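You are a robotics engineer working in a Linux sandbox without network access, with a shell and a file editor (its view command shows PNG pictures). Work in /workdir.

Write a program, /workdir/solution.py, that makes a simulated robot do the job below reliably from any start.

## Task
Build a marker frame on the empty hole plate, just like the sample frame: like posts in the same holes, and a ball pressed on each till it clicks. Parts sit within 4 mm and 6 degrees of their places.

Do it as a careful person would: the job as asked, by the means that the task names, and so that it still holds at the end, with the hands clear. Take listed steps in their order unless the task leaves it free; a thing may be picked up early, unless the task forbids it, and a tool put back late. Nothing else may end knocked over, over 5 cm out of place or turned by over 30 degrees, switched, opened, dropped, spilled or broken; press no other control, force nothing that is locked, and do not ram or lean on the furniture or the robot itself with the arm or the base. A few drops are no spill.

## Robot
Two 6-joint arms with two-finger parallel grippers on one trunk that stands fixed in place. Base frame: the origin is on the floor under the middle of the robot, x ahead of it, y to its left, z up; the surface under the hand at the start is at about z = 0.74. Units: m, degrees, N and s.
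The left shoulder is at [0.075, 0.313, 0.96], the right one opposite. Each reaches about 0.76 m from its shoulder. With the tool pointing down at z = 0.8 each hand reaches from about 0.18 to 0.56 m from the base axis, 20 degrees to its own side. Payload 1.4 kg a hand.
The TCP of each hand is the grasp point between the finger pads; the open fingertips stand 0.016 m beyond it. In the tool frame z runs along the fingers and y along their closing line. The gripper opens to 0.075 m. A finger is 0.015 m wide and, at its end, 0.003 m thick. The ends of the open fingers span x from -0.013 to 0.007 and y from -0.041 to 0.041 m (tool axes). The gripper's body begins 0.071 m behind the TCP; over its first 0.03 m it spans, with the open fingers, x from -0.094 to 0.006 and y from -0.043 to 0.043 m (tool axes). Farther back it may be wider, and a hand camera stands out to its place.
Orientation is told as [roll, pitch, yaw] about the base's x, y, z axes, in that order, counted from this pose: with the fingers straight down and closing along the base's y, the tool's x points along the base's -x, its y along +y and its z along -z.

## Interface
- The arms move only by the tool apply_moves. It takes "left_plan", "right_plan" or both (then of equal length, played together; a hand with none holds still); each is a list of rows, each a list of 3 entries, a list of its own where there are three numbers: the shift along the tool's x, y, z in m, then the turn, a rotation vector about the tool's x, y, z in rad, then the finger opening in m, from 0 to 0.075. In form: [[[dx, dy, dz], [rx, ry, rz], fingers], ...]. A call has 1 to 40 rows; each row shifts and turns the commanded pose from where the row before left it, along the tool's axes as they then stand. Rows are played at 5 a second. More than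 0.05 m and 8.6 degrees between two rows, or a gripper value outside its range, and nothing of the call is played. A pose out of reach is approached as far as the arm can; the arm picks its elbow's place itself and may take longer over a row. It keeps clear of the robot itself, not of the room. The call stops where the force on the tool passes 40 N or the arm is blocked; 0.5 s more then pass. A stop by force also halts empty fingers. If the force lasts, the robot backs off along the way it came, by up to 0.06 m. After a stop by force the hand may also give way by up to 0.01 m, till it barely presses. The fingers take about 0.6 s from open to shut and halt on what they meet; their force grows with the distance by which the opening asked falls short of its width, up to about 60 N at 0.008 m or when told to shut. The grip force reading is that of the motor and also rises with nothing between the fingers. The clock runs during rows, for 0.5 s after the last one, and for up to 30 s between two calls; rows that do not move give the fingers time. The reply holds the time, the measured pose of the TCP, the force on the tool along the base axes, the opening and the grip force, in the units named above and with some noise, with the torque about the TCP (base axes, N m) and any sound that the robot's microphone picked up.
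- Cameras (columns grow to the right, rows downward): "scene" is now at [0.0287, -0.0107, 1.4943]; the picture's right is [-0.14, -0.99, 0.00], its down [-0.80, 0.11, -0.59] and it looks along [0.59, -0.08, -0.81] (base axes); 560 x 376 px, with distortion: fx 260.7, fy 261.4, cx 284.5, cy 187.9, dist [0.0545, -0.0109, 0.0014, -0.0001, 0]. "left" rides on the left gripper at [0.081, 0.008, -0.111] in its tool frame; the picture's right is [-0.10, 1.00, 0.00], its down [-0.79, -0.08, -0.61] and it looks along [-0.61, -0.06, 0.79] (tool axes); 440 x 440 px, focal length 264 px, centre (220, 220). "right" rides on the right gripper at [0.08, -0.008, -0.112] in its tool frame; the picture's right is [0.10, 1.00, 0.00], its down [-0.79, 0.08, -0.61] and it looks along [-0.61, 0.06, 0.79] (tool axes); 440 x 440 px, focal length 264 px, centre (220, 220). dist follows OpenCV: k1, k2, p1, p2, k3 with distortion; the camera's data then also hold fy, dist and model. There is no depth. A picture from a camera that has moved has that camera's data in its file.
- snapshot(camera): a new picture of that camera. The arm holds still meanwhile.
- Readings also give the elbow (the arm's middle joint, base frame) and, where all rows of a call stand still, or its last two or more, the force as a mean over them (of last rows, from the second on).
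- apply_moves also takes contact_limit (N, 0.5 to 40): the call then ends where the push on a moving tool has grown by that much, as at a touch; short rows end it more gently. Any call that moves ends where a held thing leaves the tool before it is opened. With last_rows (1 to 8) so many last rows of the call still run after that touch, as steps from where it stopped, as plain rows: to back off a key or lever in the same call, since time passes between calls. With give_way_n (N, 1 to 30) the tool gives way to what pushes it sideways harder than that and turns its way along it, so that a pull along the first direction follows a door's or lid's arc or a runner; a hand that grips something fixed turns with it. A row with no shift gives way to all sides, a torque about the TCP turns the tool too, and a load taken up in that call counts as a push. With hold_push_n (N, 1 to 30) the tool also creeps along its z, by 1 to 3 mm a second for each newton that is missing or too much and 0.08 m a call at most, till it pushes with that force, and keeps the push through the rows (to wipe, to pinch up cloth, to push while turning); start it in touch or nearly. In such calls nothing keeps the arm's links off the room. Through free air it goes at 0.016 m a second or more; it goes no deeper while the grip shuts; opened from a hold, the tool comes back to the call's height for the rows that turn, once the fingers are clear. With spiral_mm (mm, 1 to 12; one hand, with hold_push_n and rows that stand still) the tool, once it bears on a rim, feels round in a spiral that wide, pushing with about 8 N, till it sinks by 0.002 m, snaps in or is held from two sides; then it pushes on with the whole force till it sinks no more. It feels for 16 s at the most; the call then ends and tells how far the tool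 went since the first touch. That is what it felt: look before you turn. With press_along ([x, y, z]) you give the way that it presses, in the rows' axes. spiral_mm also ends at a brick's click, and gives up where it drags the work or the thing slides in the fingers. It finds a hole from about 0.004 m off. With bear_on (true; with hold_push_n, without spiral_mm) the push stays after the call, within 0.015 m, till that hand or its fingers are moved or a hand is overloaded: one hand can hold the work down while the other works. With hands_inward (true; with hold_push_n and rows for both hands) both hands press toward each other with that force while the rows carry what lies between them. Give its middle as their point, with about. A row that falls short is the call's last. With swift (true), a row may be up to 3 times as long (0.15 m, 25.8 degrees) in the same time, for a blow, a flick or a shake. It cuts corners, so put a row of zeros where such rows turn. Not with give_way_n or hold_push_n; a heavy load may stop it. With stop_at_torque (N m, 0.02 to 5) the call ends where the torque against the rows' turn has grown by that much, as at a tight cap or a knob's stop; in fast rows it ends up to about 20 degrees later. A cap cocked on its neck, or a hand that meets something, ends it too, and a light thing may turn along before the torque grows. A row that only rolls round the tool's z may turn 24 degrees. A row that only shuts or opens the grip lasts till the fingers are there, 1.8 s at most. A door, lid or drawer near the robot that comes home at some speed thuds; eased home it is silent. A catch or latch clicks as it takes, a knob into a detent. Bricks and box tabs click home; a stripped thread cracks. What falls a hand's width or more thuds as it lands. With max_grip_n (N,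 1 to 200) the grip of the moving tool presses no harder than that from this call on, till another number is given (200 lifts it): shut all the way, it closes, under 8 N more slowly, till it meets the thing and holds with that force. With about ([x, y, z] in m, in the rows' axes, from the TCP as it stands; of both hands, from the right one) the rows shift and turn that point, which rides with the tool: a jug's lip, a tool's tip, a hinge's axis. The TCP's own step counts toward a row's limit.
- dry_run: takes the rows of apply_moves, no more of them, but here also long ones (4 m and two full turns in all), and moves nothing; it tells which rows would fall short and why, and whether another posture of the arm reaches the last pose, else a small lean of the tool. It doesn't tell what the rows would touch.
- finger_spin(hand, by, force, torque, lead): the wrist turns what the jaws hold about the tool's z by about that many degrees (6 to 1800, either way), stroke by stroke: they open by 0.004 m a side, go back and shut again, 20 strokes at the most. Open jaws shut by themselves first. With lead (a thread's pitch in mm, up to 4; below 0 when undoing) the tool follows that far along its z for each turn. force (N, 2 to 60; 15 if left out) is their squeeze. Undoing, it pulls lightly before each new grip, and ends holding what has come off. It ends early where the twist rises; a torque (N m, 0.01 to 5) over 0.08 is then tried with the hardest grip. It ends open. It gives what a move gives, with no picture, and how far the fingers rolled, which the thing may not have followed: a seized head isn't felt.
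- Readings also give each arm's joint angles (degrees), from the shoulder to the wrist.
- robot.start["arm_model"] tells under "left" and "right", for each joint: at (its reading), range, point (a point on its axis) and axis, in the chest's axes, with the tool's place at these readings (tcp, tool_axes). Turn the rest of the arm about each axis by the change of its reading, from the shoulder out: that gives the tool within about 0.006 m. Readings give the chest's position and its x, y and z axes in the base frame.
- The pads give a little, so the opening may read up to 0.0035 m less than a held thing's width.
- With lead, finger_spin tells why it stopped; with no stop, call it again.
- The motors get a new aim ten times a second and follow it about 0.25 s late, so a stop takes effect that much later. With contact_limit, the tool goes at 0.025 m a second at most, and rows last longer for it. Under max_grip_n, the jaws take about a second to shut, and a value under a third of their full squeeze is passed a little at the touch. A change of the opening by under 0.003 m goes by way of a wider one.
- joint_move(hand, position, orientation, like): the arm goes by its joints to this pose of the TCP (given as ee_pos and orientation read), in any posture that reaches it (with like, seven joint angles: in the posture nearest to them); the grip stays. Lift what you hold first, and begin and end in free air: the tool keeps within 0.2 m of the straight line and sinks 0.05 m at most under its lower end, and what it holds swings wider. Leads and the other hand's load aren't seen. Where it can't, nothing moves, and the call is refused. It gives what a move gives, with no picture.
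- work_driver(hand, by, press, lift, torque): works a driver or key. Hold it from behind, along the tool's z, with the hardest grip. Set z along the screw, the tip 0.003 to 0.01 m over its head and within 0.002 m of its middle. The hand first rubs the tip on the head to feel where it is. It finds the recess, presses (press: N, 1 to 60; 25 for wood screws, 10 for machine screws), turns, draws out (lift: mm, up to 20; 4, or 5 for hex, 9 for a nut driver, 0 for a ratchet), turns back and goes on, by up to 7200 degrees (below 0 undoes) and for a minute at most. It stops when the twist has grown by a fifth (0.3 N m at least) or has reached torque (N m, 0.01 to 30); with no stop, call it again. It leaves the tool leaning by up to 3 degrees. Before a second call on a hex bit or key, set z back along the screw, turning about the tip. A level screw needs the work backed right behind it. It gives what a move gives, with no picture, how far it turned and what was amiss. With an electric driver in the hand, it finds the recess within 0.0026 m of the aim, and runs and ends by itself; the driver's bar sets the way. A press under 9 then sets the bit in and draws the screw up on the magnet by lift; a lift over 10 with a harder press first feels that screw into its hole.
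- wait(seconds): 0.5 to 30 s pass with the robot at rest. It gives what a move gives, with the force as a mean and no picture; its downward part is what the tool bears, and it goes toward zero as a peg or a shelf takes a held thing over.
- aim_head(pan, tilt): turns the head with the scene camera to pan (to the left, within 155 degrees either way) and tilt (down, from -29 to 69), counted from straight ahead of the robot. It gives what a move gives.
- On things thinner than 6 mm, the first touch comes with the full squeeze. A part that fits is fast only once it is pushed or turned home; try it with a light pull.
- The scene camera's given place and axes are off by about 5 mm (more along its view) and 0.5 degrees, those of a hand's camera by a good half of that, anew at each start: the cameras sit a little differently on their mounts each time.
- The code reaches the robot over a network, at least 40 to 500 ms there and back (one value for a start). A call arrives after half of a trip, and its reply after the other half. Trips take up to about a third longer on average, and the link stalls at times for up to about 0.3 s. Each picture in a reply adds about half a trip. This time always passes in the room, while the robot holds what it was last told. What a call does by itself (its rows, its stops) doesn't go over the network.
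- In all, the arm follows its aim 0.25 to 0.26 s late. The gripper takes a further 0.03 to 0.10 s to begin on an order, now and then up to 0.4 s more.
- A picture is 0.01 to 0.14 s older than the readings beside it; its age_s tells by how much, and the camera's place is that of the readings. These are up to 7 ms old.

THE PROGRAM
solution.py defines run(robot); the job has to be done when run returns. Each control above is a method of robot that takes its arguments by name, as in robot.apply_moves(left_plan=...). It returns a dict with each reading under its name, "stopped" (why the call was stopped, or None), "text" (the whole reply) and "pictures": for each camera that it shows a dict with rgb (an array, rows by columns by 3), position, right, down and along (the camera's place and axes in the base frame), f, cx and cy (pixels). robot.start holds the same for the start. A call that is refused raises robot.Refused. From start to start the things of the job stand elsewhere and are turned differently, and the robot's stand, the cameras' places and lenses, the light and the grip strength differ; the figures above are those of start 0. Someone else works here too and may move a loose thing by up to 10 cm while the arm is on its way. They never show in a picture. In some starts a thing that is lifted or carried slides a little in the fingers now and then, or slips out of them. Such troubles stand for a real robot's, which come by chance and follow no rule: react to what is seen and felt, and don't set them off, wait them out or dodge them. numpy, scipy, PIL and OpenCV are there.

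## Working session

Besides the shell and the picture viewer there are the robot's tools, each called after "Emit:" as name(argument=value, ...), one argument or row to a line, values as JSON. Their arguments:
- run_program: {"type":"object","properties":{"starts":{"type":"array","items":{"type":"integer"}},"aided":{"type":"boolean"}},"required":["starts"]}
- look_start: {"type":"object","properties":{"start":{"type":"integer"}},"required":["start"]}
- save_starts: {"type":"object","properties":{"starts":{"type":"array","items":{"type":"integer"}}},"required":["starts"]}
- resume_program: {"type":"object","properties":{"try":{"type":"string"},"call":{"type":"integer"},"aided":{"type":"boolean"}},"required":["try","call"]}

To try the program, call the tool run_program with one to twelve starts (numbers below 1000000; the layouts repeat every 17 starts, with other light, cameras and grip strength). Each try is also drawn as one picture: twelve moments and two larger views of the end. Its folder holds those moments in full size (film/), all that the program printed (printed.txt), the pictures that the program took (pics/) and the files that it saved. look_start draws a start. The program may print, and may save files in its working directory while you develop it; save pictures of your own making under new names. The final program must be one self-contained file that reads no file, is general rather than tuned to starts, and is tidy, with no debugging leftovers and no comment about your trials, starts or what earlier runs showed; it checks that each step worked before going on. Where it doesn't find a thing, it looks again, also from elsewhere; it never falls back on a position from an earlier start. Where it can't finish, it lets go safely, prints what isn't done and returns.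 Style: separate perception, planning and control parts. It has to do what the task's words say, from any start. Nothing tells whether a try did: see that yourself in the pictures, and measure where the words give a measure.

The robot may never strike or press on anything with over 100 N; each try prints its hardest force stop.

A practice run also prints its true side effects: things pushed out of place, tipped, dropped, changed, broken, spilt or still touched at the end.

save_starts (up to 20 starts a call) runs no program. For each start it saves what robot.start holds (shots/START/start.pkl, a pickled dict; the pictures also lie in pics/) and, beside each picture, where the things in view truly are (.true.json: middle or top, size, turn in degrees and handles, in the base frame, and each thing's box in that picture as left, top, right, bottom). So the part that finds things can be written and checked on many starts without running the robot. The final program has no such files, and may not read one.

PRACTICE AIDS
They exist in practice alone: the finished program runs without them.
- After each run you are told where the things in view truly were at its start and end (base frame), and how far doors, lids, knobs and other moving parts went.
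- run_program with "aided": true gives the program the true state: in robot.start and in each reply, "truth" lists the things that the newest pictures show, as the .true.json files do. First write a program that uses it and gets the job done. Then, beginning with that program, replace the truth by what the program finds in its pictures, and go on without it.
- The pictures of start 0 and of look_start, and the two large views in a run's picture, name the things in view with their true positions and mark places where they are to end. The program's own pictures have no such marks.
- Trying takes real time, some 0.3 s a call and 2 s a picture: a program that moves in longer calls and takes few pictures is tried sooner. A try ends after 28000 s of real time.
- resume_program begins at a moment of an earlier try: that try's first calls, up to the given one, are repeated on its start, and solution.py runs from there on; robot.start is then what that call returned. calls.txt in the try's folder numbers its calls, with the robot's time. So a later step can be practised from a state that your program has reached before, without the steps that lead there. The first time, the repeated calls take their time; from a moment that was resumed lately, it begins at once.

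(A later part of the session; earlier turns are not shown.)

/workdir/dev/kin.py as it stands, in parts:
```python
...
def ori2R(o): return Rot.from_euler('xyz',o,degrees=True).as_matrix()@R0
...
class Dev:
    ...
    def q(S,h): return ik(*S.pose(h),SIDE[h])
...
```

View /workdir/dev/v/m.png

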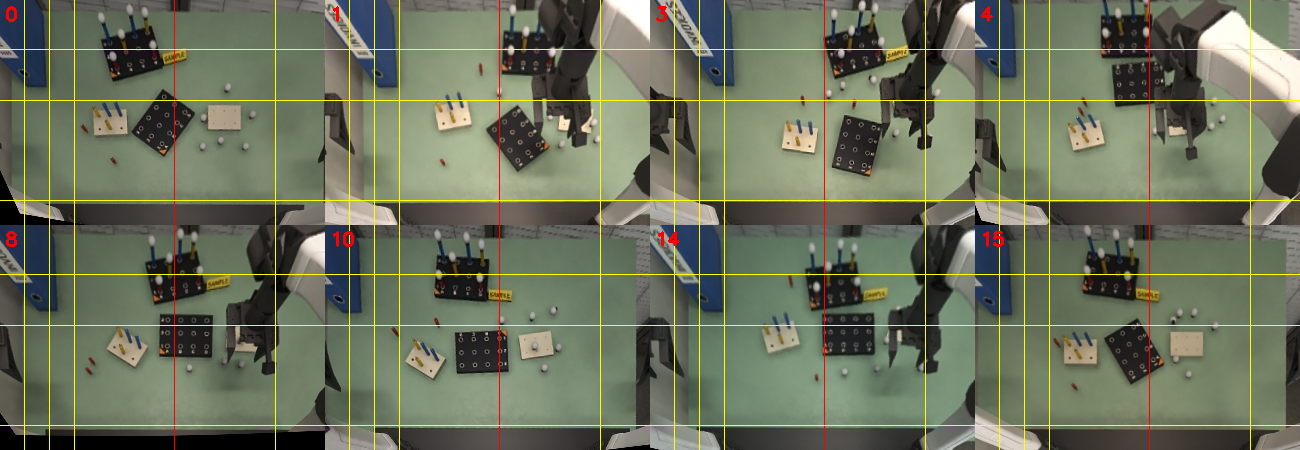

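```bash
mkdir -p /workdir/src; cd /workdir/src; cat > p0_head.py <<'E'
"""Build a marker frame on the empty hole plate, like the sample frame.

The head camera tells roughly where things are.  The hand cameras measure them
exactly; the white rings of the plate also show how far each hand truly is
from where its motors say.  Every part is then picked, measured in the fingers,
lined up over its hole or stud and pressed home, and the result is looked at.

Sections: geometry, things, kinematics, perception, planning, control, the job.
Lengths are in metres and angles in radians.
"""
from dataclasses import dataclass, field, replace
from functools import cached_property

import cv2
import numpy as np
from scipy.optimize import least_squares, linear_sum_assignment
from scipy.spatial.transform import Rotation

# =============================================================================
# Geometry
# =============================================================================

MM = 0.001
DEG = np.pi / 180
UP = np.array([0.0, 0.0, 1.0])
X, Y, Z = range(3)


def norm(v):
    return np.linalg.norm(v, axis=-1)


def unit(v):
    return v / np.maximum(norm(v), 1e-12)[..., None]


def dot(a, b):
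    return np.sum(a * b, axis=-1)


def ramp(value, low, high):
    """0 at low, 1 at high, level beyond them."""
    return np.clip((value - low) / (high - low), 0, 1)


def angle_between(a, b):
    return np.arccos(np.clip(dot(unit(a), unit(b)), -1, 1))


def heading(angle):
    """Level unit vectors at these angles from the x axis."""
    angle = np.asarray(angle, float)
    return np.stack([np.cos(angle), np.sin(angle), np.zeros_like(angle)], -1)


def turn(vector):
    return Rotation.from_rotvec(vector).as_matrix()


def turn_vector(matrix):
    return Rotation.from_matrix(matrix).as_rotvec()


def turn_about(axis, angle):
    """Rotation matrices about one coordinate axis, for any array of angles."""
    angle = np.asarray(angle, float)
    j, k = (axis + 1) % 3, (axis + 2) % 3
    matrix = np.zeros(angle.shape + (3, 3))
    matrix[..., axis, axis] = 1
    matrix[..., j, j] = matrix[..., k, k] = np.cos(angle)
    matrix[..., k, j] = np.sin(angle)
    matrix[..., j, k] = -np.sin(angle)
    return matrix


def turn_between(a, b):
    """The smallest rotation that takes direction a to direction b."""
    return turn(unit(np.cross(a, b)) * angle_between(a, b))


def across(axis):
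    """Two unit vectors at right angles to the axis and to each other."""
    first = unit(np.cross([0.0, 1.0, 0.0] if abs(axis[Y]) < 0.9 else UP, axis))
    return first, np.cross(axis, first)


def grid_of(*ranges):
    """All combinations of the given values, one to a row."""
    return np.stack(np.meshgrid(*ranges, indexing="ij"), -1).reshape(-1, len(ranges))


def spread(reach, step):
    count = int(round(reach / step))
    return np.arange(-count, count + 1) * step


@dataclass(frozen=True)
class Pose:
    """A rigid placement, or an array of them."""
    rot: np.ndarray
    pos: np.ndarray

    def __matmul__(self, other):
        return Pose(self.rot @ other.rot, self.place(other.pos))

    def __getitem__(self, index):
        return Pose(self.rot[index], self.pos[index])

    def place(self, points):
        return self.pos + np.einsum("...ij,...j->...i", self.rot, points)

    def place_all(self, points):
        """Every point under every pose."""
        return self.pos[..., None, :] + points @ np.swapaxes(self.rot, -1, -2)

    def inverse(self):
        back = np.swapaxes(self.rot, -1, -2)
        return Pose(back, -np.einsum("...ij,...j->...i", back, self.pos))

    def shifted(self, shift):
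        pos = self.pos + shift
        return Pose(np.broadcast_to(self.rot, pos.shape + (3,)), pos)

    def turned(self, rot, about):
        return Pose(rot @ self.rot, about + rot @ (self.pos - about))

    @property
    def yaw(self):
        return np.arctan2(self.rot[..., Y, X], self.rot[..., X, X])


def level_pose(x, y, z, yaw):
    return Pose(turn_about(Z, yaw), np.stack(np.broadcast_arrays(x, y, z), -1).astype(float))


# =============================================================================
# Things
# =============================================================================

TABLE_Z = 0.74
PLATE_Z = TABLE_Z + 20 * MM
WORK_AREA = np.array([[0.21, -0.53], [0.93, 0.53]])

# The plate's frame lies on its top, amid the holes, x along the lettered side.
HOLES = np.array([[(i - 1.5) * 0.05, (j - 1) * 0.05, 0] for j in range(3) for i in range(4)])
HOLE_NAMES = [letter + digit for digit in "123" for letter in "ABCD"]
RING_RADIUS = 7.28 * MM
PLATE_MIDDLE = np.array([-5, -4, 0]) * MM
PLATE_HALF = np.array([101, 76]) * MM
CORNER_MARK = np.array([-96.5, -72, 0]) * MM
HOLDER_HALF = np.array([64, 47]) * MM
HOLDER_HEIGHTS = (12 * MM, 20 * MM)

STUD_LENGTH, STUD_RADIUS = 9 * MM, 2.5 * MM
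SOCKET_RADIUS = 7 * MM


@dataclass(frozen=True)
class Kind:
    """A sort of part.  Its origin is a post's shoulder or a ball's middle."""
    name: str
    colour: str
    radius: float
    body: float      # length of the coloured body above the origin
    below: float     # from the origin down to the foot's or socket's end
    stroke: float    # how far it travels from first entering to being home

    @property
    def above(self):
        return self.body + STUD_LENGTH if self.body else self.radius


BALL = Kind("ball", "pale", 12 * MM, 0.0, 20 * MM, STUD_LENGTH)
POSTS = tuple(Kind(name + " post", colour, 6.5 * MM, body * MM, 15 * MM, 15 * MM)
              for name, colour, body in
              (("short", "red", 26), ("medium", "yellow", 44), ("long", "blue", 62)))
LYING_BALL_TILT = 73 * DEG


@dataclass(frozen=True, eq=False)
class Part:
    kind: Kind
    origin: np.ndarray
    axis: np.ndarray = field(default_factory=UP.copy)

    def at(self, height):
        return self.origin + height * self.axis

    def moved(self, pose):
        return Part(self.kind, pose.place(self.origin), pose.rot @ self.axis)

    @property
    def middle(self):
        return self.at(self.kind.body / 2)

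    @property
    def tip(self):
        """The end that goes first into the hole or onto the stud."""
        return self.at(-self.kind.below)

    @property
    def tilt(self):
        return angle_between(self.axis, UP)

    @property
    def upright(self):
        return self.tilt < 20 * DEG


def seated(kind, plate, hole, post_kind=None):
    """A part as it sits when home: a post in the hole, or a ball on that post."""
    height = post_kind.body + BALL.below if kind is BALL else 0.0
    return Part(kind, HOLES[hole] + height * UP).moved(plate)


def covers(pose, half, points, margin=0.0):
    """Whether points lie over the rectangle of this half size about the pose."""
    local = pose.inverse().place(points)
    return np.all(np.abs(local[..., :2]) < half + margin, axis=-1)


def plate_middle(plate):
    return Pose(plate.rot, plate.place(PLATE_MIDDLE))


# The fingers in the tool frame: wedges with one edge along z.
FINGER_TIP = np.array([4.5, 1.5, 16.0]) * MM   # y counts from the inner face
FINGER_NEAR_X = 7 * MM
FINGER_Z = np.array([-70, -48, -6, 8, 16]) * MM
FINGER_FAR_X = np.array([-76, -54, -17, -7, 1]) * MM
FINGER_THICKNESS = np.array([24, 22.5, 6.5, 4, 3]) * MM
FULL_OPENING = 75 * MM


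def inside_hand(points, opening, margin):
    """Whether points of the tool frame lie in the fingers or the gripper's body."""
    x, y, z = points[..., X], np.abs(points[..., Y]) - opening / 2, points[..., Z]
    finger = ((z < FINGER_Z[-1] + margin) & (y > -margin)
              & (y < np.interp(z, FINGER_Z, FINGER_THICKNESS) + margin)
              & (x > np.interp(z, FINGER_Z, FINGER_FAR_X) - margin))
    body = (z < -58 * MM) & (np.abs(points[..., Y]) < max(opening / 2 + 28 * MM, 48 * MM))
    return (finger | body) & (x < FINGER_NEAR_X + margin) & (x > -0.1)


E
cat > p1_kin.py <<'E'
# =============================================================================
# Kinematics
# =============================================================================

SIDES = {"left": 1, "right": -1}
TOOL_DOWN = np.diag([-1.0, 1.0, -1.0])
SHOULDER = np.array([0.06, 0.3, 0.9593])
SHOULDER_OFFSET, UPPER_ARM, WRIST = 0.02, 0.264, 0.0742
FOREARM, FOREARM_BEND = np.hypot(0.245, 0.06), np.arctan2(0.06, 0.245)
WRIST_TO_TCP = np.array([0.044, 0.0, 0.1657])
JOINT_RANGE = np.array([[-100, -25, 34, -80, 12, -110], [110, 100, 166, 82, 168, 110]]) * DEG


def tool_rotation(tilt, yaw):
    """Fingers closing level, leaning by tilt so that they point along yaw."""
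    return turn_about(Z, yaw) @ turn_about(Y, -np.asarray(tilt)) @ TOOL_DOWN


def shoulder_of(side):
    return SHOULDER * [1, side, 1]


def bearing(side, point):
    """Direction of a point as seen from the shoulder."""
    offset = point - shoulder_of(side)
    return np.arctan2(offset[..., Y], offset[..., X])


def forward(q, side):
    """Tool pose for joint angles (the wrist's yaw reads 90 degrees when straight)."""
    upper = q[..., 1]
    fore = upper + q[..., 2] - FOREARM_BEND
    pitch = q[..., 1:4].sum(-1)
    out = (SHOULDER_OFFSET + UPPER_ARM * np.sin(upper) + FOREARM * np.sin(fore)
           + WRIST * np.sin(pitch))
    high = UPPER_ARM * np.cos(upper) + FOREARM * np.cos(fore) + WRIST * np.cos(pitch)
    swing = -side * q[..., 0]
    rot = (turn_about(Z, swing) @ turn_about(Y, pitch)
           @ turn_about(X, -side * (q[..., 4] - np.pi / 2)) @ turn_about(Z, -side * q[..., 5]))
    wrist = shoulder_of(side) + heading(swing) * out[..., None] + UP * high[..., None]
    return Pose(rot, wrist + rot @ WRIST_TO_TCP)


def inverse(pose, side):
    """Joint angles for tool poses; NaN where the arm is too short."""
    wrist = pose.pos - pose.rot @ WRIST_TO_TCP - shoulder_of(side)
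    swing = np.arctan2(wrist[..., Y], wrist[..., X])
    rot = turn_about(Z, -swing) @ pose.rot
    pitch = np.arctan2(rot[..., X, Z], rot[..., Z, Z]) % (2 * np.pi)
    yaw = np.arcsin(np.clip(-rot[..., Y, Z], -1, 1))
    roll = np.arctan2(rot[..., Y, X], rot[..., Y, Y])
    out = norm(wrist[..., :2]) - SHOULDER_OFFSET - WRIST * np.sin(pitch)
    high = wrist[..., Z] - WRIST * np.cos(pitch)
    cosine = (out ** 2 + high ** 2 - UPPER_ARM ** 2 - FOREARM ** 2) / (2 * UPPER_ARM * FOREARM)
    bend = np.arccos(np.where(np.abs(cosine) <= 1, cosine, np.nan))
    upper = np.arctan2(out, high) - np.arctan2(FOREARM * np.sin(bend),
                                               UPPER_ARM + FOREARM * np.cos(bend))
    elbow = bend + FOREARM_BEND
    return np.stack([-side * swing, upper, elbow, pitch - upper - elbow,
                     np.pi / 2 - side * yaw, -side * roll], -1)


def in_range(q, slack=0.0):
    return np.all((q > JOINT_RANGE[0] - slack) & (q < JOINT_RANGE[1] + slack), axis=-1)


def jacobian(q, side, point):
    """How a point of the tool frame moves, and the tool turns, with each joint."""
    step = 1e-5
    here, there = forward(q, side), forward(q + step * np.eye(6), side)
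    return np.vstack([(there.place(point) - here.place(point)).T,
                      turn_vector(there.rot @ here.rot.T).T]) / step


def weight_torques(q):
    """Rough torques (N m) of the arm's own weight on its six joints."""
    upper = np.sin(q[..., 1])
    fore = np.sin(q[..., 1] + q[..., 2] - FOREARM_BEND)
    pitch, yaw = q[..., 1:4].sum(-1), q[..., 4] - np.pi / 2
    wrist = np.sin(pitch) * (0.87 + 0.62 * np.cos(yaw))
    elbow = wrist + 4.9 * fore
    none = np.zeros_like(upper)
    return np.stack([none, elbow + 8.3 * upper, elbow, wrist,
                     0.62 * np.cos(pitch) * np.sin(yaw), none], -1)


@dataclass(frozen=True)
class ArmModel:
    """How the true tool pose follows from what the motors read."""
    side: int
    values: np.ndarray

    # Joint zeros, sag per N m, the shoulder's shift and lean, the tool's shift and turn.
    SPREAD = np.concatenate([np.array([0.6, 0.6, 0.5, 2.2, 1.8, 2.0]) * DEG,
                             np.array([0.04, 0.08, 0.25, 0.25]) * DEG,
                             np.array([7, 4, 2.5]) * MM, np.array([0.4, 0.4]) * DEG,
                             np.full(3, 1.0 * MM), np.full(3, 0.25 * DEG)])

    @classmethod
    def typical(cls, side):
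        values = np.zeros(len(cls.SPREAD))
        values[6:10] = np.array([0.02, 0.07, 0.35, 0.3]) * DEG
        values[13:15] = np.array([0.4 * side, -0.7]) * DEG
        return cls(side, values)

    @cached_property
    def mount(self):
        rot, shoulder = turn([*self.values[13:15], 0]), shoulder_of(self.side)
        return Pose(rot, shoulder - rot @ shoulder + self.values[10:13])

    @cached_property
    def flange(self):
        return Pose(turn(self.values[18:21]), self.values[15:18])

    def joint_errors(self, q):
        return self.values[:6] + weight_torques(q) * np.r_[0, self.values[6:10], 0]

    def pose(self, q):
        return self.mount @ forward(q + self.joint_errors(q), self.side) @ self.flange

    def joints(self, pose):
        true = inverse(self.mount.inverse() @ pose @ self.flange.inverse(), self.side)
        return true - self.joint_errors(true - self.joint_errors(true))


E
cd ..; cat > dev/tips.py <<'E'
import pickle,numpy as np,cv2,glob,sys
sys.path.insert(0,'dev')
from kin import ori2R
np.set_printoptions(precision=2,suppress=True,linewidth=200)
def tip(P,Rc,tc,X,Xb):
    pr=lambda X:((X-tc)@Rc)[:2]/((X-tc)@Rc)[2]*P['f']+219.5
    u,b=pr(X),pr(Xb);d=(u-b)/np.linalg.norm(u-b);n=np.array([-d[1],d[0]])
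    a=np.arange(-30,22,0.25);c=np.arange(-24,24,0.25)
    uv=(u+a[:,None,None]*d+c[None,:,None]*n).astype(np.float32)
    g=cv2.remap(P['rgb'][...,1].astype(np.float32),uv[...,0],uv[...,1],cv2.INTER_CUBIC)
    lo,hi=np.percentile(g,3),np.median(g[-40:])
    k,lab=cv2.connectedComponents((g<(lo+hi)/2).astype(np.uint8));l=np.bincount(lab[0][lab[0]>0]).argmax()
    i,j=np.nonzero(lab==l);m=i>i.max()-12
    return u+d*(a[0]+0.25*(i[m].mean()+5))+n*(c[0]+0.25*j[m].mean()),lo,hi,m.sum()/16
out=[]
for i in range(17):
    s=pickle.load(open(f'shots/{i}/start.pkl','rb'))
    for h in ('left','right'):
        P=s['pictures'][h];R=ori2R(s[h+'_orientation']);tc=R.T@(P['position']-s[h+'_ee_pos']);Rc=R.T@np.stack([P['right'],P['down'],P['along']],1)
        T=[tip(P,Rc,tc,np.array([.0045,sg*.039,.016]),np.array([-.001,sg*.042,-.004])) for sg in (-1,1)]
        if not all(8<t[3]<20 and t[2]>90 for t in T):continue
        d=[Rc@np.r_[(t[0]-219.5)/P['f'],1] for t in T]
        t=np.linalg.lstsq(np.c_[-d[0],d[1]],[0,0.078,0],rcond=None)
        out.append(np.r_[(tc+(d[0]*t[0][0]+d[1]*t[0][1])/2)*1000,np.sqrt(t[1][0])*1000,h=='left',T[0][3],T[1][3]])
out=np.array(out);print(len(out),out.mean(0),out.std(0));print(out[out[:,4]==1].mean(0),out[out[:,4]==0].mean(0));print(out[:4])
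E
python3 dev/tips.py
```

```text
Traceback (most recent call last):
  File "/workdir/dev/tips.py", line 20, in <module>
    T=[tip(P,Rc,tc,np.array([.0045,sg*.039,.016]),np.array([-.001,sg*.042,-.004])) for sg in (-1,1)]
       ~~~^^^^^^^^^^^^^^^^^^^^^^^^^^^^^^^^^^^^^^^^^^^^^^^^^^^^^^^^^^^^^^^^^^^^^^^^
  File "/workdir/dev/tips.py", line 12, in tip
    k,lab=cv2.connectedComponents((g<(lo+hi)/2).astype(np.uint8));l=np.bincount(lab[0][lab[0]>0]).argmax()
                                                                    ~~~~~~~~~~~~~~~~~~~~~~~~~~~~~~~~~~~~^^
ValueError: attempt to get argmax of an empty sequence
```

```bash
cd /workdir; sed -i 's/l=np.bincount(lab\[0\]\[lab\[0\]>0\]).argmax()/l=np.bincount(lab[0][lab[0]>0],minlength=1).argmax()/' dev/tips.py; python3 dev/tips.py
```

```text
20 [ 3.25  0.1  19.14  1.63  0.45 15.44 15.81] [ 6.32  3.55 10.74  3.59  0.5   2.22  1.99]
[ 5.2   1.63 16.31  0.6   1.   15.97 16.92] [ 1.65 -1.15 21.45  2.47  0.   15.01 14.9 ]
[[ 2.13 -1.01 17.34  0.04  0.   14.75 16.5 ]
 [ 5.53  1.54 17.28  0.28  1.   17.19 16.31]
 [ 1.28  3.   17.42  0.09  1.   15.56 15.62]
 [ 1.8   3.97 16.03  0.35  0.   15.12 15.75]]
```

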